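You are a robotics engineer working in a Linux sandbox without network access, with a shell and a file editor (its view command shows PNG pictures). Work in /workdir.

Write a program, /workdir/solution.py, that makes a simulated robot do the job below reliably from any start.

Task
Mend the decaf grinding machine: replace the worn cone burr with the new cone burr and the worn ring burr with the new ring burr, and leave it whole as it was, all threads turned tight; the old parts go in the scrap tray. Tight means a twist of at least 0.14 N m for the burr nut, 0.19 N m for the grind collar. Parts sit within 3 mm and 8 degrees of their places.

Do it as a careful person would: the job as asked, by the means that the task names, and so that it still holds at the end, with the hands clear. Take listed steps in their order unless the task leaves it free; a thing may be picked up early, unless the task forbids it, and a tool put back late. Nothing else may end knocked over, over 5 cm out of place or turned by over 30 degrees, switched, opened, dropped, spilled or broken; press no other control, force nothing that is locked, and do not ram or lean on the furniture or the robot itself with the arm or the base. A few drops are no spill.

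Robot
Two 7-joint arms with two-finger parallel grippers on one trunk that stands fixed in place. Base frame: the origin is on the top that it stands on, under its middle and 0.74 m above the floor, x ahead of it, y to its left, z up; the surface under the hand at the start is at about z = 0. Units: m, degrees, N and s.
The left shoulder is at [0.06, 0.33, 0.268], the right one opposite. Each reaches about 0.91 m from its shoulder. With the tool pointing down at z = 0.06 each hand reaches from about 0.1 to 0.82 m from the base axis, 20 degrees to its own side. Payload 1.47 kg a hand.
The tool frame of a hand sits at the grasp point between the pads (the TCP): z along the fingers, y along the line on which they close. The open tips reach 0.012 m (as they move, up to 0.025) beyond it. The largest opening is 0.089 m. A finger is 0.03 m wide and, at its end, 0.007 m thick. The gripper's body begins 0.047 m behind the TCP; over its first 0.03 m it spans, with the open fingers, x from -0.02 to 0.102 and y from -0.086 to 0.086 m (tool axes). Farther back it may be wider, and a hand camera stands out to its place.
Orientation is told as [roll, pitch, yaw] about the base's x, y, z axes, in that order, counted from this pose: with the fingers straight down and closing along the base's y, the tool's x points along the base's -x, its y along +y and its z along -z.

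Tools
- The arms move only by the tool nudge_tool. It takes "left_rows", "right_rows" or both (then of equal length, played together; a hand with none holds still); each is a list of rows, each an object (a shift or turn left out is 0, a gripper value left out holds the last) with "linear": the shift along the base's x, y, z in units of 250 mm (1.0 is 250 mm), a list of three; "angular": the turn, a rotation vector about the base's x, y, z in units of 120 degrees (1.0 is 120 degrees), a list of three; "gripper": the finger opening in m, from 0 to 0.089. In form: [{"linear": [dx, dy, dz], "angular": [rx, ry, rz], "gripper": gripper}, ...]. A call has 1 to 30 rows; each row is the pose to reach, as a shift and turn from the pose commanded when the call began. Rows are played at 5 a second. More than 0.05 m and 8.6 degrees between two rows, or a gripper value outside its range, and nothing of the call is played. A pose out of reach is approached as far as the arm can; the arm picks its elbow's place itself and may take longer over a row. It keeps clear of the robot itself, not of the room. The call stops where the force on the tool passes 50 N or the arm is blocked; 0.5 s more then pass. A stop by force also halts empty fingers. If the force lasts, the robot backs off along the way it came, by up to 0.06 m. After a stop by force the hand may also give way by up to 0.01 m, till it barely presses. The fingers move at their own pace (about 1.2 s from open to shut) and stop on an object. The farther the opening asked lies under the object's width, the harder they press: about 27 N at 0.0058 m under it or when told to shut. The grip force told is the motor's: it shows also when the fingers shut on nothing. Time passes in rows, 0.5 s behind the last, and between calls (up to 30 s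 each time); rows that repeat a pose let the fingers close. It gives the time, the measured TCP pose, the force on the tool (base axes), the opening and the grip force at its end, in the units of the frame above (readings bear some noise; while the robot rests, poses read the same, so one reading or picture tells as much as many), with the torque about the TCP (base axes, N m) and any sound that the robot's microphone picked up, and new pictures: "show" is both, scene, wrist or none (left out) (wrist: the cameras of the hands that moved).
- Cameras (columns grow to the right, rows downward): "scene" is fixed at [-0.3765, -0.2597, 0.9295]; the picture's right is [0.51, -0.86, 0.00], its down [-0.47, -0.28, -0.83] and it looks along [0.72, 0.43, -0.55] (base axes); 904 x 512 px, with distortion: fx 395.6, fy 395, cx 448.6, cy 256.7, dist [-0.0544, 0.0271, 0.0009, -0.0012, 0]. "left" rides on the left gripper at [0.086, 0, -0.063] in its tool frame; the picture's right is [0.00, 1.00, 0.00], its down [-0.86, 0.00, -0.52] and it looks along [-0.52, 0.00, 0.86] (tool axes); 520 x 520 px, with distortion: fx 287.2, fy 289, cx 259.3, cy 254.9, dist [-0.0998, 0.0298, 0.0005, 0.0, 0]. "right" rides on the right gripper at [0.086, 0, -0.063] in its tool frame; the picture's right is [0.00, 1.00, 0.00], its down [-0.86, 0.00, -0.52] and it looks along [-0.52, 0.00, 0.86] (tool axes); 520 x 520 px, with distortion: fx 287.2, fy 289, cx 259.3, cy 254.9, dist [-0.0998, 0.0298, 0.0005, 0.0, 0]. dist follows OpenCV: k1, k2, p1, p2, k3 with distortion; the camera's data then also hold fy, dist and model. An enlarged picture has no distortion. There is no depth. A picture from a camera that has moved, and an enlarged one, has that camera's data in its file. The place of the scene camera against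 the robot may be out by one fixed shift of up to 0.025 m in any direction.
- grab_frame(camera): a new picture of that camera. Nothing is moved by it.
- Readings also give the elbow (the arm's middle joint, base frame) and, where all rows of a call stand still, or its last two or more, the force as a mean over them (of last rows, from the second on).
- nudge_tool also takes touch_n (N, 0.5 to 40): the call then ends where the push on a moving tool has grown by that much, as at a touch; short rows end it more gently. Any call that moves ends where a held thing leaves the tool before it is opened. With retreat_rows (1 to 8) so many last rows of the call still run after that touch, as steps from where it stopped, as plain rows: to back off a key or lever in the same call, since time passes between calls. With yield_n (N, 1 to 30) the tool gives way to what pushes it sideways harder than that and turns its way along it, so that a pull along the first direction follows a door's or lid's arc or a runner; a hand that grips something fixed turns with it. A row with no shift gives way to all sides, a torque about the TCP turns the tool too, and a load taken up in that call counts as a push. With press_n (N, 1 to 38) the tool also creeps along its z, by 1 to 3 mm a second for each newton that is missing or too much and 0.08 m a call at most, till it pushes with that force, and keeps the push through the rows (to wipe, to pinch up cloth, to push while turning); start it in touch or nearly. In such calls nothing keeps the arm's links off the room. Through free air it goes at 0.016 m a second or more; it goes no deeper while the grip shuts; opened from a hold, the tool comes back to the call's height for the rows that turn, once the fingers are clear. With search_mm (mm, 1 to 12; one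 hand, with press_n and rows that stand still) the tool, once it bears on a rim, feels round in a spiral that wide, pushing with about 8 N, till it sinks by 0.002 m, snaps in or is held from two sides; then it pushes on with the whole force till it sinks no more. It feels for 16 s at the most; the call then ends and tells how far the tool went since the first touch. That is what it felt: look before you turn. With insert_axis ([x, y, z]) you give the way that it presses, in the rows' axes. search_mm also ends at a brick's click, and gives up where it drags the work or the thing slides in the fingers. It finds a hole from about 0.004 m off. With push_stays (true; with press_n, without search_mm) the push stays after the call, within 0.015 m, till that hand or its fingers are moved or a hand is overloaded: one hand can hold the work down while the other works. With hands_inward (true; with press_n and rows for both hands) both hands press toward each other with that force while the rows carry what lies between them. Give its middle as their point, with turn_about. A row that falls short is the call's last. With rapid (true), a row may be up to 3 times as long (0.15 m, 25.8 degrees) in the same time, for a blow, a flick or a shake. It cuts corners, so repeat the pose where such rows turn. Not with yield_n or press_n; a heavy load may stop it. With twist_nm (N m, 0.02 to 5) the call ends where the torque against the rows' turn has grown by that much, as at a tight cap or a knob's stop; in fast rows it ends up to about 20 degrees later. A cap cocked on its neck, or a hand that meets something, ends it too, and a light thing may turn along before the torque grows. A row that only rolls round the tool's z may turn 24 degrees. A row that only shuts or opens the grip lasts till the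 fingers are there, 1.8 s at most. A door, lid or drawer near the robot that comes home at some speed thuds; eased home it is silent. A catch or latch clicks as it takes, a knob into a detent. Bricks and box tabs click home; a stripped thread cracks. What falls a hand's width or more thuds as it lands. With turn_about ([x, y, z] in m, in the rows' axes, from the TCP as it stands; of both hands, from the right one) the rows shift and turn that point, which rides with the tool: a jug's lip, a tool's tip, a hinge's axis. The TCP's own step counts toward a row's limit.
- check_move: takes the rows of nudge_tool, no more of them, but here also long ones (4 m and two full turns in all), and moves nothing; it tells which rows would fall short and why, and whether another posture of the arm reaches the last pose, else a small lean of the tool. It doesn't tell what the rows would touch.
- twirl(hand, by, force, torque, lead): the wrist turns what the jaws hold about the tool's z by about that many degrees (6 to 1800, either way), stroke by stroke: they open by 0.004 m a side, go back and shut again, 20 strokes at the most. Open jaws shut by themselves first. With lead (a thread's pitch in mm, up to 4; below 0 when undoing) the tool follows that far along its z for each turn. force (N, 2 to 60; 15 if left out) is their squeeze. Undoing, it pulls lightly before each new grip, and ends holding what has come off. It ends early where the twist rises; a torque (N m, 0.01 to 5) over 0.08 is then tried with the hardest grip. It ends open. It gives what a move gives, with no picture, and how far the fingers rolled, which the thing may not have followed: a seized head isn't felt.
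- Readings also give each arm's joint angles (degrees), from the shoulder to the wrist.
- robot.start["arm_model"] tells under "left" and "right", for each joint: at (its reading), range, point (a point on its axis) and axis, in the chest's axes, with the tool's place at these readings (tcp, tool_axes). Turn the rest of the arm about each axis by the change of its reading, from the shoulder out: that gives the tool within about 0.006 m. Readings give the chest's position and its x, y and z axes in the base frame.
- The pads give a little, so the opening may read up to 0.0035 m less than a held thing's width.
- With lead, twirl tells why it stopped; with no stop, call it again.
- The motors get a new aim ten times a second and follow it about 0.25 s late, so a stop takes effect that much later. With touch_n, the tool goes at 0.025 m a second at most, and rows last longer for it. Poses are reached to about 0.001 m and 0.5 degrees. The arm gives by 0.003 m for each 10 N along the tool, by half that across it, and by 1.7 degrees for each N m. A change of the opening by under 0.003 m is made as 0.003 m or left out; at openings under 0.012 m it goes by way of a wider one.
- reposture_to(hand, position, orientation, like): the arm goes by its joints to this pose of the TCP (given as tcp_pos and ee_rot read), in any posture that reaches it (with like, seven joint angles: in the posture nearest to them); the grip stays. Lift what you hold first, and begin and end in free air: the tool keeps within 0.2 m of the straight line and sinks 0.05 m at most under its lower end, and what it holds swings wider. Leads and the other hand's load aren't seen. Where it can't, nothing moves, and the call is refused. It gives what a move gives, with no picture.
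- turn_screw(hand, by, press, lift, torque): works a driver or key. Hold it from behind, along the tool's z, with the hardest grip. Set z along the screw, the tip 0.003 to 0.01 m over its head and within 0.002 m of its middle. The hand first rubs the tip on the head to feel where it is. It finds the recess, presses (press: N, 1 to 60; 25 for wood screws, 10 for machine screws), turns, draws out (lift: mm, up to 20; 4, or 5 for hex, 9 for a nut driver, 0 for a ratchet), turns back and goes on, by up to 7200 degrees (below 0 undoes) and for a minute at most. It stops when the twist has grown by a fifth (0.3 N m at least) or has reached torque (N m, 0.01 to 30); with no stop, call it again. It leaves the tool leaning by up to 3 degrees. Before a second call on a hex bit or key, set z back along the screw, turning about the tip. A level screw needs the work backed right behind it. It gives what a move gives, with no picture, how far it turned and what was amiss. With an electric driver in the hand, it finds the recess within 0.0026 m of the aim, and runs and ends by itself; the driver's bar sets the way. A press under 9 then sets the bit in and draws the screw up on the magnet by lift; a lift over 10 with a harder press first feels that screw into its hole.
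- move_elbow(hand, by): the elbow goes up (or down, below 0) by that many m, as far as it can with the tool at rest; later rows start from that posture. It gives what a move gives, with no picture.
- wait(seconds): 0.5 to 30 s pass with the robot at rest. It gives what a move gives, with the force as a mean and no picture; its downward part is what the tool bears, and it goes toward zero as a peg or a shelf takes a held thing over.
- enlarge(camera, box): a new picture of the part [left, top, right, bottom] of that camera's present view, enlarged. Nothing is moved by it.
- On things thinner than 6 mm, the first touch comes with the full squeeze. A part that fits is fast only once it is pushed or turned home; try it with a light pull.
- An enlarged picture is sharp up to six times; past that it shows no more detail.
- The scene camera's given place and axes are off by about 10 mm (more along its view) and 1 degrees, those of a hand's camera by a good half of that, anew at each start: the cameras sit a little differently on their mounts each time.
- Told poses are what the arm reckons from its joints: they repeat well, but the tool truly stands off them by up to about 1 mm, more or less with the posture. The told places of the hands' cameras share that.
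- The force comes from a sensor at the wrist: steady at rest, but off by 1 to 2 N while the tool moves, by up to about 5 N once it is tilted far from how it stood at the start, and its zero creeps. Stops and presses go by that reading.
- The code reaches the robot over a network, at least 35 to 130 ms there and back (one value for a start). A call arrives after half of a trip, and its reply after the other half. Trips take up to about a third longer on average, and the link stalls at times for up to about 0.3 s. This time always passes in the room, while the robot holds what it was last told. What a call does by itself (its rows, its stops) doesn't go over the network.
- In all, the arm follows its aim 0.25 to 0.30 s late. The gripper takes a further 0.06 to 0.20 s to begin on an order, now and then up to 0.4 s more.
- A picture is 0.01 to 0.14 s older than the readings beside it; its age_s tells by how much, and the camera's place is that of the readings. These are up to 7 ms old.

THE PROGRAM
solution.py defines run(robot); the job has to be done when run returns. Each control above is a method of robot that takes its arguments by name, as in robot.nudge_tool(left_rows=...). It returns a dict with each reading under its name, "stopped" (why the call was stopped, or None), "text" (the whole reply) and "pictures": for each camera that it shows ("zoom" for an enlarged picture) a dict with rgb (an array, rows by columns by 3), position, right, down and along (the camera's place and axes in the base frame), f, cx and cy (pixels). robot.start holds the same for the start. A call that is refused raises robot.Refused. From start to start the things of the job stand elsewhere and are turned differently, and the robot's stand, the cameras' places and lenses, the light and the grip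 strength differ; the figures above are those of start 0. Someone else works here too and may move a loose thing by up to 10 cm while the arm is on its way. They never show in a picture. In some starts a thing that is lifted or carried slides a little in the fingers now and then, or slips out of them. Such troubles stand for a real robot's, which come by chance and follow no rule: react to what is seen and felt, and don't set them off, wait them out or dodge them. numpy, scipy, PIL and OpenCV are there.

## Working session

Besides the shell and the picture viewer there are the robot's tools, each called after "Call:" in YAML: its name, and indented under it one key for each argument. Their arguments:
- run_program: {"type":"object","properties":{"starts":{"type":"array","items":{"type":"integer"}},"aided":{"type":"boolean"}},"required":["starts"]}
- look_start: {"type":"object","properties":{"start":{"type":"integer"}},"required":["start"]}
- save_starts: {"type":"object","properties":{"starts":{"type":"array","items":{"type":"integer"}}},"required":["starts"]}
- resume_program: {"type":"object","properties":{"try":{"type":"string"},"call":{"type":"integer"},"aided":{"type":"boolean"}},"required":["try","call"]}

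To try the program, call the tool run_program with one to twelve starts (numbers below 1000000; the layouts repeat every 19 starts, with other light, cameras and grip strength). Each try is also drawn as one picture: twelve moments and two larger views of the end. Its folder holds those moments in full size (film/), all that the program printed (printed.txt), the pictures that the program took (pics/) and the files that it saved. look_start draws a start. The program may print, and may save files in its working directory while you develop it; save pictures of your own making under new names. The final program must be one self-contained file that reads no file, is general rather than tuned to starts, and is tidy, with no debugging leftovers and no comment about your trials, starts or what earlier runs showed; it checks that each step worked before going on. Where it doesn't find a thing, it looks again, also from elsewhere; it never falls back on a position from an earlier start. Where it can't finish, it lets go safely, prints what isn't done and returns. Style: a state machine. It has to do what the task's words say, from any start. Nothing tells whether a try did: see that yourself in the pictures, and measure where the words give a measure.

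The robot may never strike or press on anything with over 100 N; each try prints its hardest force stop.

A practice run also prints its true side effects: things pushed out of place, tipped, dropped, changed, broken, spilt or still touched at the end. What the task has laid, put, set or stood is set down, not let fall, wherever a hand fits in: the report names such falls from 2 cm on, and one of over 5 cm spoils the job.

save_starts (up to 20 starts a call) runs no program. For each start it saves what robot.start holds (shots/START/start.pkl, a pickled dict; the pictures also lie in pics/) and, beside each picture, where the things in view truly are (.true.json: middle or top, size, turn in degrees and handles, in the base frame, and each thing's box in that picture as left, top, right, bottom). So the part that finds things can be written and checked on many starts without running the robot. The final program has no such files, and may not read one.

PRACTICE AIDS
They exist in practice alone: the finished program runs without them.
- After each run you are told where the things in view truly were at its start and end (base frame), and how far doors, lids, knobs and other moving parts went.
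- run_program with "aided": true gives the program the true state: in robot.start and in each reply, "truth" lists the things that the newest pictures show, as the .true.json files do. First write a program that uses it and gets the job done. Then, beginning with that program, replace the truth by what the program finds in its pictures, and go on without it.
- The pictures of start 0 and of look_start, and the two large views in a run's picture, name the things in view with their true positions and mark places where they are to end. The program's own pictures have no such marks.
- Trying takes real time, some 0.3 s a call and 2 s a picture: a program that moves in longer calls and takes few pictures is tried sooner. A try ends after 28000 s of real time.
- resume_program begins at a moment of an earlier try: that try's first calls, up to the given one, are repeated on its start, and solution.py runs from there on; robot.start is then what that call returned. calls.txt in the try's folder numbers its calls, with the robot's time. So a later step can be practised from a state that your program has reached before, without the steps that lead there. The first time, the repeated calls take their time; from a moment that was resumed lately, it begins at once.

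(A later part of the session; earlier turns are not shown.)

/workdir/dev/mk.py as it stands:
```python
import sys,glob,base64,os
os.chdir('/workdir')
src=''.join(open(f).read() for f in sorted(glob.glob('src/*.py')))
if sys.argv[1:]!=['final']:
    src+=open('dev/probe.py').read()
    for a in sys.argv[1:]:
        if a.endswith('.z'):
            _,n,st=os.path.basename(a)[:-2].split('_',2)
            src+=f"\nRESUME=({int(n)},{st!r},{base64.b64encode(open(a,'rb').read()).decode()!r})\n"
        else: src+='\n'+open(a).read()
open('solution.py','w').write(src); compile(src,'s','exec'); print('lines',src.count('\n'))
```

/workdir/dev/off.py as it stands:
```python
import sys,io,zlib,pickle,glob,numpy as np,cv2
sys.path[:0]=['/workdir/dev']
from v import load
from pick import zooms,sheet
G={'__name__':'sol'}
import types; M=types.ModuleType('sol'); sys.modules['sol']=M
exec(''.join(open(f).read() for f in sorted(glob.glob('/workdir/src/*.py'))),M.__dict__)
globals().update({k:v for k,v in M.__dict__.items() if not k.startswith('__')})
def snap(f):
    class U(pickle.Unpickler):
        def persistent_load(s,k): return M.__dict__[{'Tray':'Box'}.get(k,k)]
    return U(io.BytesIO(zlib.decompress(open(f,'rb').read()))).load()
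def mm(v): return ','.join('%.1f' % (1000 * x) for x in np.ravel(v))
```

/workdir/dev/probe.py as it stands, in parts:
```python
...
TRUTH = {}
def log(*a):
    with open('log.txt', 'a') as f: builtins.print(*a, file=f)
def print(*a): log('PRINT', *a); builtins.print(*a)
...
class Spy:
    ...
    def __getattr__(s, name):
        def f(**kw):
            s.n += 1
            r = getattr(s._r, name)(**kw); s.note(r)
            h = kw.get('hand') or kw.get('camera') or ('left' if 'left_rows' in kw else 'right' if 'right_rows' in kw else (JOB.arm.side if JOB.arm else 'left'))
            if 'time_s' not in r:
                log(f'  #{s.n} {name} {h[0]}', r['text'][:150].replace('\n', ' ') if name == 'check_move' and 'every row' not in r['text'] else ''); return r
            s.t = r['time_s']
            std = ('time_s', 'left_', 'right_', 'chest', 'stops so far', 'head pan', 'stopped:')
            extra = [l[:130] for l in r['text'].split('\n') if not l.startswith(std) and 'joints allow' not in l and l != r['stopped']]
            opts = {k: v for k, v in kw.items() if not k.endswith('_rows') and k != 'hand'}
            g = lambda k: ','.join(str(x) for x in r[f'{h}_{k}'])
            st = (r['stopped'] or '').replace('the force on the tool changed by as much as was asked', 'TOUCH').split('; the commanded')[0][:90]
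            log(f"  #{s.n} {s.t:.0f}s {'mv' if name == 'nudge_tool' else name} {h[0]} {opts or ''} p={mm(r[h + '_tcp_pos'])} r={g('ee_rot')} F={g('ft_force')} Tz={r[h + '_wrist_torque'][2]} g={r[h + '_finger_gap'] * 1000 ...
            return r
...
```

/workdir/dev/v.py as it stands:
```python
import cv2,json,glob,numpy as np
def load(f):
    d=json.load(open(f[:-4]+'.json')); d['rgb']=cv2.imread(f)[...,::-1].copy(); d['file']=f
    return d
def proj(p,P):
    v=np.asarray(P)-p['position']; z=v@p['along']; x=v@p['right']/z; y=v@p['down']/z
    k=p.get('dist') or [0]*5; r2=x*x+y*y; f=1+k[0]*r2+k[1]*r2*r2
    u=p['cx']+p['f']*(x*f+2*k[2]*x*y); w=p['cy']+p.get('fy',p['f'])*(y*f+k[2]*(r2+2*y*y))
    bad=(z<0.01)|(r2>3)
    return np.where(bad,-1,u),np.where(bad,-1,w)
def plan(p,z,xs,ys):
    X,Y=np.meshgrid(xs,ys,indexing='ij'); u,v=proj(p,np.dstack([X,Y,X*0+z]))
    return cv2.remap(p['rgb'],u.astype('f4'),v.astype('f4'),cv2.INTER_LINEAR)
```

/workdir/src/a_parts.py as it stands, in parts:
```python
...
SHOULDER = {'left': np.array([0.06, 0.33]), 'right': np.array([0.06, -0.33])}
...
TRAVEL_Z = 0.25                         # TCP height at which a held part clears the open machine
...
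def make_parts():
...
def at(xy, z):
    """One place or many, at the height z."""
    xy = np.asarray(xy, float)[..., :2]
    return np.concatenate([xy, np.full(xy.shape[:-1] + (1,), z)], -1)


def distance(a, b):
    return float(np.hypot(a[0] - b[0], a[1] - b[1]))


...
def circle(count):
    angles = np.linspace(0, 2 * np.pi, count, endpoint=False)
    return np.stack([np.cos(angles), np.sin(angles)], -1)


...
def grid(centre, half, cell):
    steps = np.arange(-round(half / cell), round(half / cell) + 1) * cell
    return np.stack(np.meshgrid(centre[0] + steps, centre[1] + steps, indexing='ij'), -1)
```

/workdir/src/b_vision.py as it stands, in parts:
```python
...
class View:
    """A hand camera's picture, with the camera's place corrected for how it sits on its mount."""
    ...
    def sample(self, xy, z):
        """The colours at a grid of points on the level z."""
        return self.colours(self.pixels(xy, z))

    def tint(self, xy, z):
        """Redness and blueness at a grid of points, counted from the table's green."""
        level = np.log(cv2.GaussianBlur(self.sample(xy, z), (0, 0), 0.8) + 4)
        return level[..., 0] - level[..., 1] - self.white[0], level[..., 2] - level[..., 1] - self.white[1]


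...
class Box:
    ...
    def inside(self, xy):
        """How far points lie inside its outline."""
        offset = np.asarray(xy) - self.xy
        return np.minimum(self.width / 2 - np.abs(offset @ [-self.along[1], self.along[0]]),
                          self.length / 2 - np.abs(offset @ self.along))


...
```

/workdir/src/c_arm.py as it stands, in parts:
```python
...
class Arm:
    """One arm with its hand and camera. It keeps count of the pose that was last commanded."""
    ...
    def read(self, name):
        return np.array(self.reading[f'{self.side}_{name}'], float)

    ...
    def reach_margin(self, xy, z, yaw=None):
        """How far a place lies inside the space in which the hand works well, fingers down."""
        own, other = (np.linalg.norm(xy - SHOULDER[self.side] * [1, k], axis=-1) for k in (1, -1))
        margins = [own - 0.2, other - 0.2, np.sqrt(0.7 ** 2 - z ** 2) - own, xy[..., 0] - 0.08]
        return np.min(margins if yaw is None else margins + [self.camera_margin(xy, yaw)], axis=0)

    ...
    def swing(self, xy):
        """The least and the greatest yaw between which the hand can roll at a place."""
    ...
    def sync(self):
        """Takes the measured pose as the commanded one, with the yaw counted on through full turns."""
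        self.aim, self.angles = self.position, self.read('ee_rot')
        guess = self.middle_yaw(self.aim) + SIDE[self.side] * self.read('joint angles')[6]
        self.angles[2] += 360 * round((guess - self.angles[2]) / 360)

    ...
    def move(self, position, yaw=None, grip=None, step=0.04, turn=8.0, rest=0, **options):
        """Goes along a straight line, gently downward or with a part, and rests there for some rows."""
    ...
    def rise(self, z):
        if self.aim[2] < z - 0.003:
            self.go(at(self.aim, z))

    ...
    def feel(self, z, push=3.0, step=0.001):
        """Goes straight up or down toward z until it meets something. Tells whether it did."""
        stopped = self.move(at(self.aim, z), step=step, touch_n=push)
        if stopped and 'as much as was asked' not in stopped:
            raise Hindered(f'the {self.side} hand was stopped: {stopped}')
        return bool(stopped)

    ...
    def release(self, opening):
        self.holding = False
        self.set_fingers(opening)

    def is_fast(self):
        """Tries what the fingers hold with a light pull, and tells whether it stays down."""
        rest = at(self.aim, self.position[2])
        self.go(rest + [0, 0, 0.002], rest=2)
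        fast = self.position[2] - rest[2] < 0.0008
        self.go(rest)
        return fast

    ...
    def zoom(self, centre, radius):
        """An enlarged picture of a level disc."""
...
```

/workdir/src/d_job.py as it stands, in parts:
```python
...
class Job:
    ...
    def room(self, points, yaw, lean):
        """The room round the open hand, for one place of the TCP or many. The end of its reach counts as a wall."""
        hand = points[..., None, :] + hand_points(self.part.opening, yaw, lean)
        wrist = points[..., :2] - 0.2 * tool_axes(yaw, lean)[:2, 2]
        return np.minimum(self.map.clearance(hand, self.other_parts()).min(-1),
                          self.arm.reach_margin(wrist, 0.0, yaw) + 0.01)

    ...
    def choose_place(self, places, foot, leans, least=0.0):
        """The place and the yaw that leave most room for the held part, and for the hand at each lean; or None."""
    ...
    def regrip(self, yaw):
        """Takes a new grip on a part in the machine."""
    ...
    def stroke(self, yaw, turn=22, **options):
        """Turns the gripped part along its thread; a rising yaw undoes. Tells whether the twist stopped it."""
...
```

```bash
cd /workdir; awk '/INJECT grind/{f=1} f' runs/031_start31/log.txt | cut -c1-170 | sed -n '63,76p'; echo; grep -B2 "is_fast" runs/031_start2[89]/log.txt | grep -v "^--" | awk '/is_fast/{print a" | "b" "$NF; next}{a=b; match($0,/p=[^ ]*/); p=substr($0,RSTART,RLENGTH); sub(/.*,/,"",p); match($0,/F=[^ ]*/); f=substr($0,RSTART,RLENGTH); sub(/.*,/,"",f); b=p" F"f}' | tr '\n' ';'; echo; python3 - <<'E'
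import pickle
s=pickle.load(open('/workdir/shots/0/start.pkl','rb'))
for side in ('left','right'):
    m=s['arm_model'][side]; print(side, {k:(v if k!='joints' else '') for k,v in m.items()})
    for j in m.get('joints',[]): print(j)
E
head -3 runs/031_start28/calls.txt | cut -c1-300; ls runs/031_start28 | grep -v snap; grep -c . runs/031_start28/calls.txt
```

```text
  #142 230s mv r  p=307.1,232.0,221.4 r=0.0,0.1,106.2 F=-0.1,0.3,-0.1 Tz=0.0 g=86.8 
  #143 232s mv r {'touch_n': 4} p=307.1,232.2,179.5 r=0.0,0.1,106.2 F=0.1,0.1,-0.2 Tz=0.01 g=86.8 
  #144 235s mv r  p=307.0,232.1,179.9 r=0.1,0.0,106.2 F=-0.1,0.2,0.0 Tz=0.01 g=62.8 
  #145 enlarge r 
   * find_rim 306.8,232.5 z=185 r=20.47 q=0.89 s=0.83
   * seen_in_hand grind collar 30.4 true x,y=0.1,0.0 hold=30.9 tilt=0 believed off=-0.3 hold=29.4
== loosen grind collar (after call 145, 235s)
  #146 236s mv r  p=307.1,232.4,182.0 r=0.0,0.0,106.2 F=-0.1,0.1,-1.6 Tz=0.01 g=62.8 
  #147 237s mv r  p=307.0,232.3,180.0 r=0.1,0.0,106.2 F=0.0,0.0,-1.7 Tz=0.0 g=62.8 
   * is_fast False
  #148 enlarge r 
   * find_rim 306.7,232.8 z=186 r=20.53 q=0.88 s=0.81
   * seen_in_hand grind collar 30.3 true x,y=0.3,0.1 hold=31.0 tilt=0 believed off=-0.3 hold=29.4
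  #149 239s mv r {'touch_n': 5} p=307.3,232.0,189.0 r=0.1,0.0,106.2 F=-0.1,0.0,-2.0 Tz=-0.01 g=62.8 

177.0 F-5.3 | 177.0 F-1.2 True;179.3 F-1.7 | 177.8 F-1.3 False;196.7 F-2.9 | 196.7 F1.7 True;197.7 F-4.8 | 197.7 F-0.1 True;199.4 F-0.7 | 198.7 F2.3 True;200.8 F-0.4 | 199.0 F0.0 False;196.7 F0.1 | 196.7 F0.3 True;176.8 F-4.8 | 176.8 F0.0 True;179.5 F-1.6 | 177.8 F-1.0 False;197.0 F-4.3 | 197.0 F-2.4 True;198.4 F-4.6 | 198.4 F-0.2 True;200.8 F-0.5 | 199.8 F0.0 False;
left {'at': [52.05, -25.86, -16.27, 105.67, -7.1, 99.23, -143.8], 'range': [[-175.0, 175.0], [-116.0, 118.0], [-175.0, 175.0], [-3.0, 181.0], [-175.0, 175.0], [-95.0, 178.0], [-175.0, 175.0]], 'point': [[0.06, 0.33, 0.0], [0.06, 0.33, 0.0], [-0.0186, 0.4308, 0.2637], [0.0209, 0.4041, 0.2857], [0.2895, 0.2195, 0.4164], [0.2895, 0.2195, 0.4164], [0.3508, 0.1746, 0.3194]], 'axis': [[0.0, 0.0, -1.0], [0.7885, 0.615, 0.0], [0.2683, -0.3439, -0.8999], [0.6019, 0.7892, -0.1222], [-0.7967, 0.5828, -0.1601], [0.5904, 0.8071, -0.0001], [0.0003, 0.0, 1.0]], 'slides': [False, False, False, False, False, False, False], 'tcp': [0.3507, 0.1746, 0.1696], 'tool_axes': [[-1.0, -0.0002, 0.0003], [-0.0002, 1.0, 0.0], [-0.0003, 0.0, -1.0]]}
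right {'at': [60.87, -15.31, -21.51, 88.88, -5.77, 105.39, -141.48], 'range': [[-175.0, 175.0], [-116.0, 118.0], [-175.0, 175.0], [-3.0, 181.0], [-175.0, 175.0], [-95.0, 178.0], [-175.0, 175.0]], 'point': [[0.06, -0.33, 0.0], [0.06, -0.33, 0.0], [0.0223, -0.3976, 0.2826], [0.0621, -0.3658, 0.2955], [0.3094, -0.1789, 0.4605], [0.3094, -0.1789, 0.4605], [0.3688, -0.1316, 0.3634]], 'axis': [[0.0, 0.0, 1.0], [-0.8735, 0.4868, 0.0], [-0.1286, -0.2307, 0.9645], [-0.6405, 0.7618, 0.0968], [0.7545, 0.6007, 0.2644], [-0.6228, 0.7823, -0.0001], [-0.0007, -0.0007, -1.0]], 'slides': [False, False, False, False, False, False, False], 'tcp': [0.3687, -0.1317, 0.2136], 'tool_axes': [[-1.0, -0.0001, 0.0007], [-0.0001, 1.0, -0.0007], [-0.0007, -0.0007, -1.0]]}
1 5.2 s nudge_tool
2 5.4 s grab_frame
3 10.7 s nudge_tool
calls.txt
film
film.png
log.txt
pics
printed.txt
solution.py
630
```

```bash
cd /workdir; python3 - <<'E'
s=open('dev/probe.py').read()
s=s.replace('''g={r[h + '_finger_gap'] * 1000:.1f}", st''','''g={r[h + '_finger_gap'] * 1000:.1f} J={','.join('%.0f' % a for a in r[h + '_joint angles'])}", st''')
open('dev/probe.py','w').write(s)
E
cat > dev/x1.py <<'E'
def EXPERIMENT(j):
    def go():
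        arm = j.arm
        def T(): j.arm.zoom(at(j.axis, 0.17), 0.05); log('   truth', TRUTH['grind collar'], TRUTH['decaf grinder']['yaw'])
        T()
        arm.move(arm.aim, arm.yaw + 60, turn=6, twist_nm=0.2); T()
        arm.move(arm.aim, arm.yaw - 30, turn=6, twist_nm=0.2); T()
        z = arm.aim[2]
        arm.feel(z + 0.01, push=8); T()
        arm.feel(z + 0.01, push=8); T()
        return None
    return go
E
python3 dev/mk.py runs/031_start31/snap_114_loosen.z dev/x1.py
```

```text
lines 1476
```

Call:
resume_program:
  try: "031_start31"
  call: 114
  aided: true

```text
start 31: the program ran to its end; ended at 181 s after 9 calls; force stops 0; side effects: burr collar is still touched; picture: runs/032_start31/film.png
truly, at the start (base frame, m): decaf grinder middle [0.283, 0.23, 0.087], turned -87.0 degrees; new cone burr middle [0.301, 0.458, 0.018], turned -90.0 degrees; new ring burr middle [0.301, 0.39, 0.017], turned -90.0 degrees; dose hopper middle [0.305, 0.231, 0.197], turned -87.0 degrees; hopper lid middle [0.305, 0.23, 0.233], turned -87.0 degrees; catch cup middle [0.239, 0.228, 0.042], turned -87.0 degrees; grind collar middle [0.305, 0.231, 0.161], turned -87.0 degrees; burr scrap tray top [0.304, -0.224, 0.006], turned -96.0 degrees; probe thermometer middle [0.749, -0.357, 0.169], turned -100.0 degrees; burr change leaflet middle [0.572, 0.007, 0.293], turned -94.0 degrees; scrap tray middle [0.304, -0.224, 0.013], turned -96.0 degrees; red napkin middle [0.264, -0.483, 0.018], its own corners [[0.197, -0.4, 0.005], [0.176, -0.56, 0.005], [0.356, -0.544, 0.005], [0.324, -0.399, 0.005]], 33% lying open; bench brush middle [0.75, -0.13, 0.167], turned -82.0 degrees; linen basket middle [0.266, -0.485, 0.018], turned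 -90.0 degrees
truly, at the end (base frame, m): decaf grinder middle [0.283, 0.23, 0.087], turned -87.0 degrees; new cone burr middle [0.301, 0.458, 0.018], turned -90.0 degrees; new ring burr middle [0.301, 0.39, 0.017], turned -90.0 degrees; dose hopper middle [0.264, -0.018, 0.03], turned -18.0 degrees; hopper lid middle [0.265, -0.019, 0.066], turned -19.0 degrees; catch cup middle [0.239, 0.228, 0.042], turned -87.0 degrees; burr nut middle [0.305, 0.231, 0.172], turned -87.0 degrees; grind collar middle [0.305, 0.231, 0.167], turned -84.0 degrees; worn ring burr middle [0.305, 0.232, 0.151], turned -87.0 degrees; burr scrap tray top [0.304, -0.224, 0.006], turned -96.0 degrees; spares tray middle [0.301, 0.42, 0.008], turned -90.0 degrees; burr change leaflet middle [0.572, 0.007, 0.293], turned -94.0 degrees; orange t-shirt middle [0.313, 0.654, 0.036], its own corners (two of the hem, then the upper outer ends) [[0.258, 0.572, 0.006], [0.25, 0.738, 0.013], [0.287, 0.705, 0.015], [0.309, 0.623, 0.005]], the middle of its top edge [0.322, 0.714, 0.009], 19% lying open; laundry basket middle [0.306, 0.648, 0.023], turned -90.0 degrees; coffee bag middle [0.574, 0.178, -0.147], turned -87.0 degrees
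```

```bash
cd /workdir; cut -c1-260 runs/032*/log.txt | grep -v TRUTH
```

```text
  #115 enlarge r 
   truth {'name': 'grind collar', 'centre': [0.305, 0.231, 0.167], 'size': [0.063, 0.063, 0.036], 'yaw': -50.0, 'tilt': 0, 'foot_top_z': [0.149, 0.185]} -87.0
  #116 175s mv r {'twist_nm': 0.2} p=304.4,232.2,178.3 r=-0.1,-0.2,110.6 F=1.2,1.4,0.2 Tz=0.04 g=62.4 J=-68,-54,108,81,51,81,109 stopped in row 3 (right hand): the torque grew by the amount asked
  #117 enlarge r 
   truth {'name': 'grind collar', 'centre': [0.305, 0.231, 0.167], 'size': [0.063, 0.063, 0.036], 'yaw': -53.0, 'tilt': 0, 'foot_top_z': [0.149, 0.185]} -87.0
  #118 177s mv r {'twist_nm': 0.2} p=304.8,232.1,178.2 r=0.0,-0.2,80.5 F=2.1,3.0,0.2 Tz=0.04 g=62.4 J=-68,-57,104,81,55,84,137 
  #119 enlarge r 
   truth {'name': 'grind collar', 'centre': [0.305, 0.231, 0.167], 'size': [0.063, 0.063, 0.036], 'yaw': -84.0, 'tilt': 0, 'foot_top_z': [0.149, 0.185]} -87.0
  #120 179s mv r {'touch_n': 8} p=304.7,231.9,178.0 r=0.1,-0.1,80.7 F=0.1,0.2,0.0 Tz=0.02 g=62.4 J=-68,-57,104,80,55,84,137 stopped in row 7 (right hand): TOUCH
  #121 enlarge r 
   truth {'name': 'grind collar', 'centre': [0.305, 0.231, 0.167], 'size': [0.063, 0.063, 0.036], 'yaw': -84.0, 'tilt': 0, 'foot_top_z': [0.149, 0.185]} -87.0
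  #122 181s mv r {'touch_n': 8} p=304.7,231.9,178.0 r=0.1,-0.1,80.7 F=0.1,-0.2,0.0 Tz=0.02 g=62.4 J=-68,-57,104,80,55,84,137 stopped in row 6 (right hand): TOUCH
  #123 enlarge r 
   truth {'name': 'grind collar', 'centre': [0.305, 0.231, 0.167], 'size': [0.063, 0.063, 0.036], 'yaw': -84.0, 'tilt': 0, 'foot_top_z': [0.149, 0.185]} -87.0
END 180.7 []
```

```bash
cd /workdir; cat > dev/x1.py <<'E'
def EXPERIMENT(j):
    def go():
        arm = j.arm
        def T(): j.arm.zoom(at(j.axis, 0.17), 0.05); log('   truth', TRUTH['grind collar']['yaw'], TRUTH['grind collar']['foot_top_z'], TRUTH['decaf grinder']['yaw'])
        least, most = arm.swing(j.axis)
        j.part.foot = j.part.start
        j.regrip(least + 120); j.stroke(least, twist_nm=0.2); T()
        j.stroke(most, twist_nm=0.2, turn=12); T()
        arm.is_fast()
        arm.release(0.085); arm.rise(0.33)
        log('posture test')
        for xy in ((0.26, -0.52), (0.28, -0.1)):
            arm.go(at(xy, 0.36), -180)
        d = np.degrees(np.arctan2(0.23, 0.22))
        r = j.robot.reposture_to(hand='right', position=list(arm.aim), orientation=[0, 0, 180], like=[d, -20, 0, 60, 0, 80, -d]); arm.reading = r; arm.sync()
        for xy, z, yaw in (((0.304, 0.23), 0.33, -110), ((0.304, 0.23), 0.33, 20), ((0.304, 0.23), 0.33, -250), ((0.15, -0.1), 0.33, -110), ((0.26, -0.52), 0.42, -180), ((0.304, 0.23), 0.33, -110), ((0.26, -0.3), 0.25, -180), ((0.26, -0.3), 0.12, -180), ((0.26, -0.3), 0.33, -180), ((0.304, 0.23), 0.33, -110)):
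            arm.move(at(xy, z), yaw)
        return None
    return go
E
python3 dev/mk.py runs/031_start31/snap_114_loosen.z dev/x1.py
```

```text
lines 1483
```

Call:
resume_program:
  try: "031_start31"
  call: 114
  aided: true

```text
start 31: the program ran to its end; ended at 244 s after 25 calls; force stops 0; side effects: none; picture: runs/033_start31/film.png
truly, at the start (base frame, m): decaf grinder middle [0.283, 0.23, 0.087], turned -87.0 degrees; new cone burr middle [0.301, 0.458, 0.018], turned -90.0 degrees; new ring burr middle [0.301, 0.39, 0.017], turned -90.0 degrees; dose hopper middle [0.305, 0.231, 0.197], turned -87.0 degrees; hopper lid middle [0.305, 0.23, 0.233], turned -87.0 degrees; catch cup middle [0.239, 0.228, 0.042], turned -87.0 degrees; grind collar middle [0.305, 0.231, 0.161], turned -87.0 degrees; burr scrap tray top [0.304, -0.224, 0.006], turned -96.0 degrees; probe thermometer middle [0.749, -0.357, 0.169], turned -100.0 degrees; burr change leaflet middle [0.572, 0.007, 0.293], turned -94.0 degrees; scrap tray middle [0.304, -0.224, 0.013], turned -96.0 degrees; red napkin middle [0.264, -0.483, 0.018], its own corners [[0.197, -0.4, 0.005], [0.176, -0.56, 0.005], [0.356, -0.544, 0.005], [0.324, -0.399, 0.005]], 33% lying open; bench brush middle [0.75, -0.13, 0.167], turned -82.0 degrees; linen basket middle [0.266, -0.485, 0.018], turned -90.0 degrees
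truly, at the end (base frame, m): decaf grinder middle [0.283, 0.23, 0.087], turned -87.0 degrees; new cone burr middle [0.301, 0.458, 0.018], turned -90.0 degrees; new ring burr middle [0.301, 0.39, 0.017], turned -90.0 degrees; dose hopper middle [0.264, -0.018, 0.03], turned -18.0 degrees; hopper lid middle [0.265, -0.019, 0.066], turned -19.0 degrees; catch cup middle [0.239, 0.228, 0.042], turned -87.0 degrees; burr nut middle [0.305, 0.231, 0.172], turned -87.0 degrees; grind collar middle [0.304, 0.232, 0.167], turned 106.0 degrees; worn cone burr middle [0.305, 0.232, 0.152], turned -87.0 degrees; worn ring burr middle [0.305, 0.232, 0.151], turned -87.0 degrees; burr scrap tray top [0.304, -0.224, 0.006], turned -96.0 degrees; burr change leaflet middle [0.572, 0.007, 0.293], turned -94.0 degrees; spares tray middle [0.301, 0.42, 0.008], turned -90.0 degrees; orange t-shirt middle [0.313, 0.654, 0.036], its own corners (two of the hem, then the upper outer ends) [[0.258, 0.572, 0.006], [0.25, 0.738, 0.013], [0.287, 0.705, 0.015], [0.309, 0.623, 0.005]], the middle of its top edge [0.322, 0.714, 0.009], 19% lying open; laundry basket middle [0.306, 0.648, 0.023], turned -90.0 degrees
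```

```bash
cd /workdir; cut -c1-220 runs/033*/log.txt | grep -v TRUTH
```

```text
  #115 176s mv r  p=304.4,232.6,178.1 r=0.0,-0.1,106.6 F=-0.2,0.1,0.2 Tz=0.01 g=75.6 J=-69,-54,108,81,51,82,113 
  #116 178s mv r  p=303.9,232.3,178.1 r=0.1,-0.1,-133.4 F=0.1,0.1,-0.1 Tz=0.01 g=75.6 J=-75,-43,124,82,36,74,-0 
  #117 179s mv r  p=304.9,231.8,178.3 r=0.2,-0.1,-133.6 F=2.1,-1.4,0.1 Tz=0.03 g=62.4 J=-75,-43,124,82,36,74,-0 
  #118 181s mv r {'twist_nm': 0.2} p=304.7,231.3,178.0 r=0.1,0.2,106.2 F=3.1,-2.0,0.4 Tz=0.05 g=62.4 J=-69,-54,108,81,51,82,113 
  #119 enlarge r 
   truth -171.0 [0.148, 0.184] -87.0
  #120 187s mv r {'twist_nm': 0.2} p=305.6,232.3,178.7 r=0.0,0.0,26.5 F=4.6,0.9,0.0 Tz=0.01 g=62.0 J=-93,-33,152,83,16,67,-149 
  #121 enlarge r 
   truth 106.0 [0.149, 0.185] -87.0
  #122 188s mv r  p=305.6,232.3,178.7 r=-0.1,0.0,26.5 F=4.8,0.9,-1.1 Tz=0.01 g=62.0 J=-93,-33,152,83,16,68,-149 
  #123 189s mv r  p=305.6,232.4,178.7 r=0.0,0.0,26.5 F=4.3,0.3,-0.1 Tz=0.01 g=62.0 J=-93,-33,152,83,16,68,-149 
   * is_fast True
  #124 191s mv r  p=305.7,232.5,178.6 r=0.0,-0.1,26.5 F=0.0,0.1,0.0 Tz=0.0 g=84.4 J=-93,-33,152,83,16,67,-149 
  #125 192s mv r  p=303.4,232.2,329.2 r=0.0,-0.1,26.5 F=-0.3,0.1,0.2 Tz=0.01 g=84.4 J=-97,-33,151,58,15,92,-147 
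posture test
  #126 198s mv r  p=259.0,-520.4,359.9 r=-0.3,-0.1,179.7 F=-0.1,0.2,-0.1 Tz=0.0 g=84.4 J=-152,59,143,126,-32,105,-2 
  #127 201s mv r  p=279.1,-100.2,359.2 r=-0.1,0.0,180.0 F=-0.1,-0.1,0.0 Tz=0.01 g=84.4 J=-101,34,157,123,-12,89,60 
  #128 205s reposture_to r {'position': [np.float64(0.28), np.float64(-0.09999999999999998), np.float64(0.36)], 'orientation': [0, 0, 180], 'like': [np.float64(46.27303002005671), -20, 0, 60, 0, 80, np.float64(-46.273030
  #129 209s mv r  p=304.0,229.5,329.9 r=-0.1,-0.4,-109.7 F=0.0,0.1,-0.1 Tz=0.0 g=84.4 J=-85,-40,124,56,33,97,-19 
  #130 213s mv r  p=304.8,229.8,329.6 r=0.0,-0.2,20.0 F=-0.1,0.2,-0.1 Tz=0.0 g=84.4 J=-92,-34,144,59,19,92,-143 
  #131 220s mv r  p=303.6,229.6,329.4 r=0.0,-0.1,142.0 F=0.1,0.0,-0.2 Tz=0.0 g=84.4 J=-79,-47,108,56,45,101,85 
  #132 221s mv r  p=304.3,229.5,329.8 r=-0.1,-0.2,110.0 F=-0.2,0.0,-0.5 Tz=0.0 g=84.4 J=-78,-49,103,56,49,103,115 
  #133 226s mv r  p=150.0,-100.9,329.5 r=-0.1,0.0,-109.8 F=-0.1,0.1,0.2 Tz=0.0 g=84.4 J=27,-53,24,137,20,94,-27 
  #134 229s mv r  p=259.6,-520.7,419.4 r=0.2,-0.3,-179.9 F=0.0,0.3,-0.5 Tz=0.0 g=84.4 J=-1,-41,-24,116,-16,102,-23 
  #135 233s mv r  p=304.2,229.8,330.0 r=-0.1,-0.2,-109.8 F=0.2,0.0,-0.6 Tz=0.0 g=84.4 J=45,35,38,58,-21,94,6 
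  #136 237s mv r  p=260.2,-300.9,249.0 r=0.1,-0.2,-179.9 F=0.1,0.0,-0.2 Tz=0.0 g=84.4 J=4,-59,3,156,2,83,5 
  #137 239s mv r  p=259.1,-300.3,119.6 r=0.1,-0.3,-179.9 F=-0.6,0.3,-0.4 Tz=0.0 g=84.4 J=5,-53,4,176,4,58,6 
  #138 240s mv r  p=259.7,-300.2,329.7 r=0.0,-0.2,-179.9 F=-0.1,0.1,-0.2 Tz=0.0 g=84.4 J=4,-55,2,142,2,94,6 
  #139 244s mv r  p=304.3,229.5,329.8 r=-0.2,-0.4,-109.6 F=-0.3,-0.2,0.1 Tz=0.0 g=84.4 J=44,36,41,57,-22,94,7 
END 243.7 []
```

```bash
cd /workdir; grep "#128" runs/033*/log.txt | cut -c230-700
```

```text
]} p=280.0,-99.6,360.2 r=0.0,0.2,179.8 F=0.5,0.1,0.0 Tz=0.0 g=84.4 J=-13,-44,38,122,25,95,18 
```

```bash
cd /workdir; awk '/after call 295/{f=1} f' runs/031_start30/log.txt | grep -v "check_move [lr] $" | cut -c1-200 | sed -n '1,42p;98,112p'; cat dev/pick.py
```

```text
== pick_up burr nut (after call 295, 407s)
   * choose_grip yaw 268 lean 50 room 12
  #297 410s mv l  p=299.9,400.6,419.9 r=-0.2,0.0,-91.6 F=-0.4,0.4,0.1 Tz=0.01 g=44.0 
  #298 412s mv l  p=299.9,399.9,420.1 r=0.2,50.1,-91.1 F=-0.4,-0.3,-0.2 Tz=-0.04 g=44.0 
  #299 415s mv l  p=299.5,400.4,200.2 r=0.2,50.1,-91.1 F=-0.6,0.1,-0.1 Tz=-0.06 g=44.0 
  #300 422s mv l {'touch_n': 4} p=300.2,400.1,82.6 r=0.1,50.0,-91.2 F=-0.8,-0.3,-0.1 Tz=-0.09 g=44.0 
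  #301 425s mv l {'touch_n': 4} p=300.4,400.3,35.5 r=0.2,50.0,-91.1 F=-0.8,-0.4,-0.1 Tz=-0.07 g=44.0 
  #302 426s mv l  p=300.9,399.9,37.9 r=0.3,50.3,-91.0 F=-1.6,-0.4,9.9 Tz=-0.03 g=27.2 
== lift burr nut (after call 302, 426s)
  #303 429s mv l  p=300.1,400.4,250.3 r=-0.3,50.0,-91.4 F=-0.5,-0.4,-0.9 Tz=-0.06 g=20.4 
== set_down burr nut (after call 303, 429s)
   * choose_place ('324.0,160.0 yaw 270.0 room 16', {-30, 50})
  #307 432s mv l  p=299.7,400.5,250.3 r=-0.2,0.0,-91.7 F=-0.6,-0.2,-1.0 Tz=0.0 g=20.4 
  #308 435s mv l  p=333.2,127.6,250.5 r=-0.3,-0.2,-86.8 F=-0.8,0.4,-0.7 Tz=0.01 g=20.4 
  #309 grab_frame l 
   * choose_place ('324.0,160.0 yaw 270.0 room 16', {-30, 50})
  #312 437s mv l  p=323.8,159.6,250.4 r=-0.3,-0.2,-90.1 F=-0.6,0.0,-0.7 Tz=0.0 g=20.4 
  #313 439s mv l  p=324.3,159.8,250.2 r=-0.2,-30.3,-89.9 F=-0.3,0.3,-0.7 Tz=0.02 g=20.4 
  #314 441s mv l  p=323.8,159.2,119.6 r=-0.2,-30.2,-89.9 F=-0.4,-0.1,-0.6 Tz=0.03 g=20.4 
  #315 447s mv l {'touch_n': 3.0} p=324.3,159.5,63.5 r=-0.2,-30.2,-89.9 F=-0.5,0.1,-0.7 Tz=0.05 g=20.4 
  #316 451s mv l {'touch_n': 3.0} p=323.9,159.3,36.1 r=-0.2,-30.2,-89.9 F=-0.4,0.0,-0.4 Tz=0.04 g=20.4 
  #317 453s mv l {'touch_n': 3} p=324.4,159.5,29.9 r=-0.2,-30.3,-89.9 F=-0.2,0.0,0.1 Tz=0.03 g=19.6 stopped in row 10 (left hand): TOUCH
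!! Dropped 
== recover burr nut (after call 317, 453s)
PRINT The burr nut has slipped out of the fingers.
  #318 455s mv l  p=324.4,159.5,29.9 r=-0.1,-30.3,-89.9 F=-0.4,-0.3,-0.1 Tz=0.03 g=44.0 
== search burr nut (after call 318, 455s)
  #320 457s mv l  p=323.3,159.6,249.2 r=-0.1,-29.7,-89.6 F=-0.4,-0.6,0.1 Tz=0.03 g=44.0 
  #321 458s mv l  p=324.5,159.1,250.1 r=0.0,0.3,-89.8 F=-0.7,-0.1,0.1 Tz=0.0 g=44.0 
  #322 459s mv l  p=332.2,147.6,249.4 r=0.0,0.3,-86.8 F=-0.7,-0.2,-0.1 Tz=0.0 g=44.0 
  #323 grab_frame l 
  #324 enlarge l 
   * find_rim None
   * find_outline ('323.4,140.5', 95)
  #326 461s mv l  p=330.8,70.4,249.8 r=0.0,0.4,-89.7 F=-0.9,-0.2,0.0 Tz=0.0 g=44.0 
  #327 enlarge l 
   * find_outline ('321.9,139.0', 170)
   * sight_part True 321.9,139.0 foot 0.0 lying [true 355.0,201.0,-304.0 tilt 180]
== pick_up burr nut (after call 327, 461s)
   * choose_grip yaw 270 lean 0 room 18
  #329 462s mv l  p=321.3,138.4,249.7 r=0.1,0.2,-90.2 F=-0.9,0.0,-0.1 Tz=0.01 g=44.0 
  #330 463s mv l  p=321.5,139.2,199.8 r=0.0,0.4,-90.2 F=-0.6,0.0,-0.3 Tz=0.0 g=44.0 
== back_off burr nut (after call 374, 543s)
  #375 544s mv r  p=309.6,200.5,420.0 r=0.2,-0.1,-104.8 F=0.0,-0.1,0.2 Tz=0.01 g=43.6 
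== pick_up burr nut (after call 375, 544s)
   * choose_grip yaw -72 lean 0 room 23
  #377 545s mv r  p=309.3,202.8,418.5 r=0.2,0.0,-101.8 F=-0.1,-0.1,0.2 Tz=0.01 g=43.6  right hand out of reach, approached as far as the arm can: row 1 (row 1: the arm is stretched; short by 0.007 m a
!! Hindered the right hand was stopped on its way: out of reach
PRINT Hindered: the right hand was stopped on its way: out of reach
== back_off burr nut (after call 377, 545s)
  #378 546s mv r  p=309.0,203.2,418.3 r=0.2,0.0,-101.8 F=0.2,-0.1,0.4 Tz=0.01 g=43.6 
== pick_up burr nut (after call 378, 546s)
   * choose_grip yaw -44 lean 0 room 11
  #380 547s mv r  p=308.5,205.3,417.5 r=0.3,0.1,-98.3 F=0.2,-0.1,0.3 Tz=0.0 g=43.6  right hand out of reach, approached as far as the arm can: row 1 (row 1: the arm is stretched; short by 0.004 m and 
!! Hindered the right hand was stopped on its way: out of reach
PRINT Hindered: the right hand was stopped on its way: out of reach
== back_off burr nut (after call 380, 547s)
# pick.py run tag size cols : zooms that precede log lines with the tag
import sys,glob,cv2,numpy as np,re
def zooms(run):
    fs=sorted(glob.glob(run+'/pics/*zoom.png')); out=[]; k=-1; st=''
    for l in open(run+'/log.txt'):
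        if l.startswith('=='): st=l[3:].split('(')[0].strip()
        if re.match(r'  #\d+ enlarge',l): k+=1
        m=re.match(r'   \* (sight_\w+|seen_in_hand)',l)
        if m and 0<=k<len(fs): out.append((m.group(1),st,fs[k],l.strip()))
    return out
def sheet(items,size,cols,name='tmp/a.png'):
    ims=[]
    for im,t in items:
        im=cv2.resize(cv2.imread(im) if isinstance(im,str) else im,(size,size),interpolation=cv2.INTER_AREA); cv2.putText(im,t,(3,12),0,0.42,(0,255,255),1); ims.append(im)
    while len(ims)%cols: ims.append(ims[0]*0)
    cv2.imwrite('/workdir/'+name,np.vstack([np.hstack(ims[i:i+cols]) for i in range(0,len(ims),cols)]))
if __name__=='__main__':
    items=[]
    for run in sorted(glob.glob(f'/workdir/runs/{sys.argv[1]}*')):
        items+=[(f,f.split('/')[-1][:3]+' '+st) for tag,st,f,l in zooms(run) if re.search(sys.argv[2],tag+' '+st)]
    sheet(items,int(sys.argv[3]),int(sys.argv[4]))
```

```bash
cd /workdir; cat > dev/data.py <<'E'
# collects the sight_part zooms of runs with the truth
from off import *
import re
def cases(prefix):
    for run in sorted(glob.glob(f'/workdir/runs/{prefix}*')):
        snaps=sorted(glob.glob(run+'/snap_*.z'))
        if not snaps: continue
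        j=snap(snaps[-1]); fs=sorted(glob.glob(run+'/pics/*zoom.png')); k=-1; name=''; side='r'
        for t in j.map.trays.values():
            if not hasattr(t,'top'): t.width,t.length,t.top=0.11,0.15,t.rim
        for l in open(run+'/log.txt'):
            m=re.match(r'== \w+ (.*) \(after',l)
            if m: name=m[1]
            m=re.match(r'  #(\d+) enlarge (\w)',l)
            if m: k+=1; side={'l':'left','r':'right'}[m[2]]; n=int(m[1])
            m=re.match(r'   \* sight_part (\w+) (\S+) foot (\S+) (\w+) \[true (\S+) tilt (\S+)\]',l)
            if m and k<len(fs):
                a=j.arms[side]; xy=np.array(eval(m[2]))/1000; c=np.array(eval(m[5]))/1000
                yield dict(run=run[-11:],n=n,name=name,view=View(load(fs[k]),a.mount,a.white),xy=xy,foot=float(m[3]),pose=m[4],true=c,tilt=int(m[6]),job=j,file=fs[k],snaps=snaps)
E
cat > dev/t10.py <<'E'
from data import *
from collections import defaultdict
D=defaultdict(list); items=[]
for c in list(cases('030'))+list(cases('031')):
    if distance(c['xy'],c['true'])>0.01: continue
    p=make_parts()[c['name']]; v=c['view']; z=c['true'][2]+0.005
    pts=grid(c['true'][:2],p.radius+0.015,0.0005); r=np.linalg.norm(pts-c['true'][:2],axis=-1)
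    red,blue=v.tint(pts,z); br=v.sample(pts,z).mean(-1)
    m=(r<p.radius*0.9)&(r>(0.75*p.radius if 'ring' in p.name or 'collar' in p.name else 0))
    q=lambda a:np.percentile(a,[10,50,90])
    D[c['name'],'up' if c['tilt']<5 else 'inv' if c['tilt']>170 else 'lie'].append(np.r_[q(red[m]),q(blue[m]),q(br[m]),np.median(br[r>p.radius+0.01])])
for k,v in sorted(D.items()):
    v=np.array(v); f=lambda a:' '.join('%5.2f'%x for x in a[:6])+' | '+' '.join('%3.0f'%x for x in a[6:])
    print(k,len(v)); print('   min',f(v.min(0)));print('   max',f(v.max(0)))
E
cd dev; python3 t10.py
```

```text
('burr nut', 'inv') 1
   min  0.36  0.37  0.46 -0.89 -0.73 -0.70 |  81 127 132 111
   max  0.36  0.37  0.46 -0.89 -0.73 -0.70 |  81 127 132 111
('burr nut', 'lie') 3
   min  0.02  0.31  0.39 -0.94 -0.75 -0.20 |  20  57 143  90
   max  0.16  0.36  0.50 -0.84 -0.71 -0.08 |  55  86 161 108
('burr nut', 'up') 14
   min  0.22  0.34  0.38 -0.93 -0.76 -0.71 |  37  77 110  82
   max  0.28  0.37  0.52 -0.85 -0.72 -0.45 |  51  98 187 110
('grind collar', 'inv') 2
   min  0.15  0.17  0.19  0.07  0.09  0.11 |  21  35  51  79
   max  0.16  0.18  0.19  0.08  0.10  0.11 |  24  44  54  89
('grind collar', 'lie') 1
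   min  0.01  0.13  0.17  0.00  0.09  0.13 |  30  43  76  77
   max  0.01  0.13  0.17  0.00  0.09  0.13 |  30  43  76  77
('grind collar', 'up') 13
   min  0.16  0.17  0.17  0.10  0.11  0.12 |  41  43  49  73
   max  0.17  0.18  0.19  0.11  0.12  0.13 |  71  75  79 115
('hopper', 'up') 13
   min  0.40  0.44  0.47 -0.17 -0.13 -0.09 |  55  67  75  82
   max  0.43  0.47  0.50 -0.13 -0.09 -0.05 |  81  94 105 118
('new cone burr', 'lie') 1
   min -0.02  0.11  0.16 -0.01  0.05  0.14 |  64  86 202  98
   max -0.02  0.11  0.16 -0.01  0.05  0.14 |  64  86 202  98
('new cone burr', 'up') 20
   min -0.26  0.07  0.17 -0.02  0.06  0.10 |  50  75 123  91
   max -0.03  0.14  0.18  0.11  0.24  0.46 |  89 121 196 141
('new ring burr', 'up') 6
   min -0.10  0.16  0.17  0.09  0.11  0.31 |  58 111 175 114
   max -0.03  0.17  0.18  0.10  0.12  0.36 |  80 164 230 137
('worn cone burr', 'up') 5
   min  0.50  0.58  0.97 -0.51 -0.41 -0.19 |  22  31  51  77
   max  0.50  0.61  1.06 -0.47 -0.37 -0.01 |  28  44  65  85
('worn ring burr', 'up') 10
   min  0.48  0.50  0.50 -0.52 -0.42 -0.40 |  23  51  55  85
   max  0.51  0.52  0.70 -0.42 -0.36 -0.34 |  32  63  68  99
```

```bash
cd /workdir; cat > dev/t11.py <<'E'
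from off import *
import re
Arm.reaches=lambda *a:True
ims=[]
for run in sorted(glob.glob('/workdir/runs/031_*')):
    j=snap(sorted(glob.glob(run+'/snap_*.z'))[-1])
    res=[]
    for name in ('burr nut','grind collar'):
      j.part=j.parts[name]
      for side in ('right','left'):
        j.arm=j.arms[side]; j.arm.holding=False
        places=j.map.POINTS[::3,::3].reshape(-1,2)
        places=places[np.all([j.arm.reach_margin(places,TRAVEL_Z)>0.01]+[t.inside(places)<0 for t in j.map.trays.values()],axis=0)]
        for leans in ({-30,50},{-20,35},{0,50}):
            c=j.choose_place(places,0.0,leans,least=-0.01)
            res.append('  -' if not c else '%3.0f'%(1000*min(j.room(at(c[0],0.028),c[1],l) for l in leans)))
        res.append('|')
    print(run[-7:],mm(j.axis),' '.join(res),[p.name[:6] for p in j.parts.values() if p.place=='loose' and p.xy is not None])
    m=j.map
    im=np.zeros(m.bare.shape+(3,),np.uint8); im[m.distances>0]=(60,140,60)
    for b in list(m.trays.values())+m.machine: im[np.abs(b.inside(m.POINTS))<0.003]=255
    im=cv2.resize(im,None,fx=2,fy=2,interpolation=cv2.INTER_NEAREST)
    px=lambda xy:tuple(int(v) for v in ((np.array(xy)-m.POINTS[0,0])/m.CELL*2+1)[::-1])
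    for p in j.parts.values():
        if p.xy is not None and p.place!='machine': cv2.circle(im,px(p.xy),int(p.radius/m.CELL*2),(0,255,255),1)
    for s in SHOULDER.values(): cv2.circle(im,px(s),100,(0,0,255),1)
    ims.append(im[::-1,::-1][70:])
cv2.imwrite('/workdir/tmp/a.png',np.vstack([np.hstack(ims[i:i+2]) for i in range(0,8,2)]))
E
cd dev; python3 t11.py
```

```text
start25 176.5,71.4   8  11  18 |  11  11  20 |  15  20  23 |  20  20  23 | ['hopper', 'grind ', 'burr n', 'new co']
start26 285.7,89.1   4   9   4 |  -3   9   4 |  -1   8   0 |  -3   8   4 | ['hopper']
start27 212.0,-50.1   1   9  17 |   3  11  17 |   7  10  17 |   7  13  17 | ['hopper', 'grind ']
start28 227.5,-7.4  13  13  15 |   8  16   8 |  13  13  15 |   4   9   4 | ['hopper']
start29 236.0,-88.8  -1   8  -1 |  -3   8  -1 |  -3   8  -1 |  -3   8   1 | ['hopper', 'grind ']
start30 150.6,126.3  16  20  24 |  16  20  24 |  18  21  20 |  22  24  24 | ['hopper', 'grind ', 'burr n']
start31 307.3,232.2   8  20  22 |   9  16  13 |  20  28  34 |  10  16  24 | ['hopper', 'grind ']
start32 170.5,-47.4   4  16  16 |  10  16  16 |  16  16  19 |  16  16  19 | ['hopper', 'grind ', 'burr n']
```

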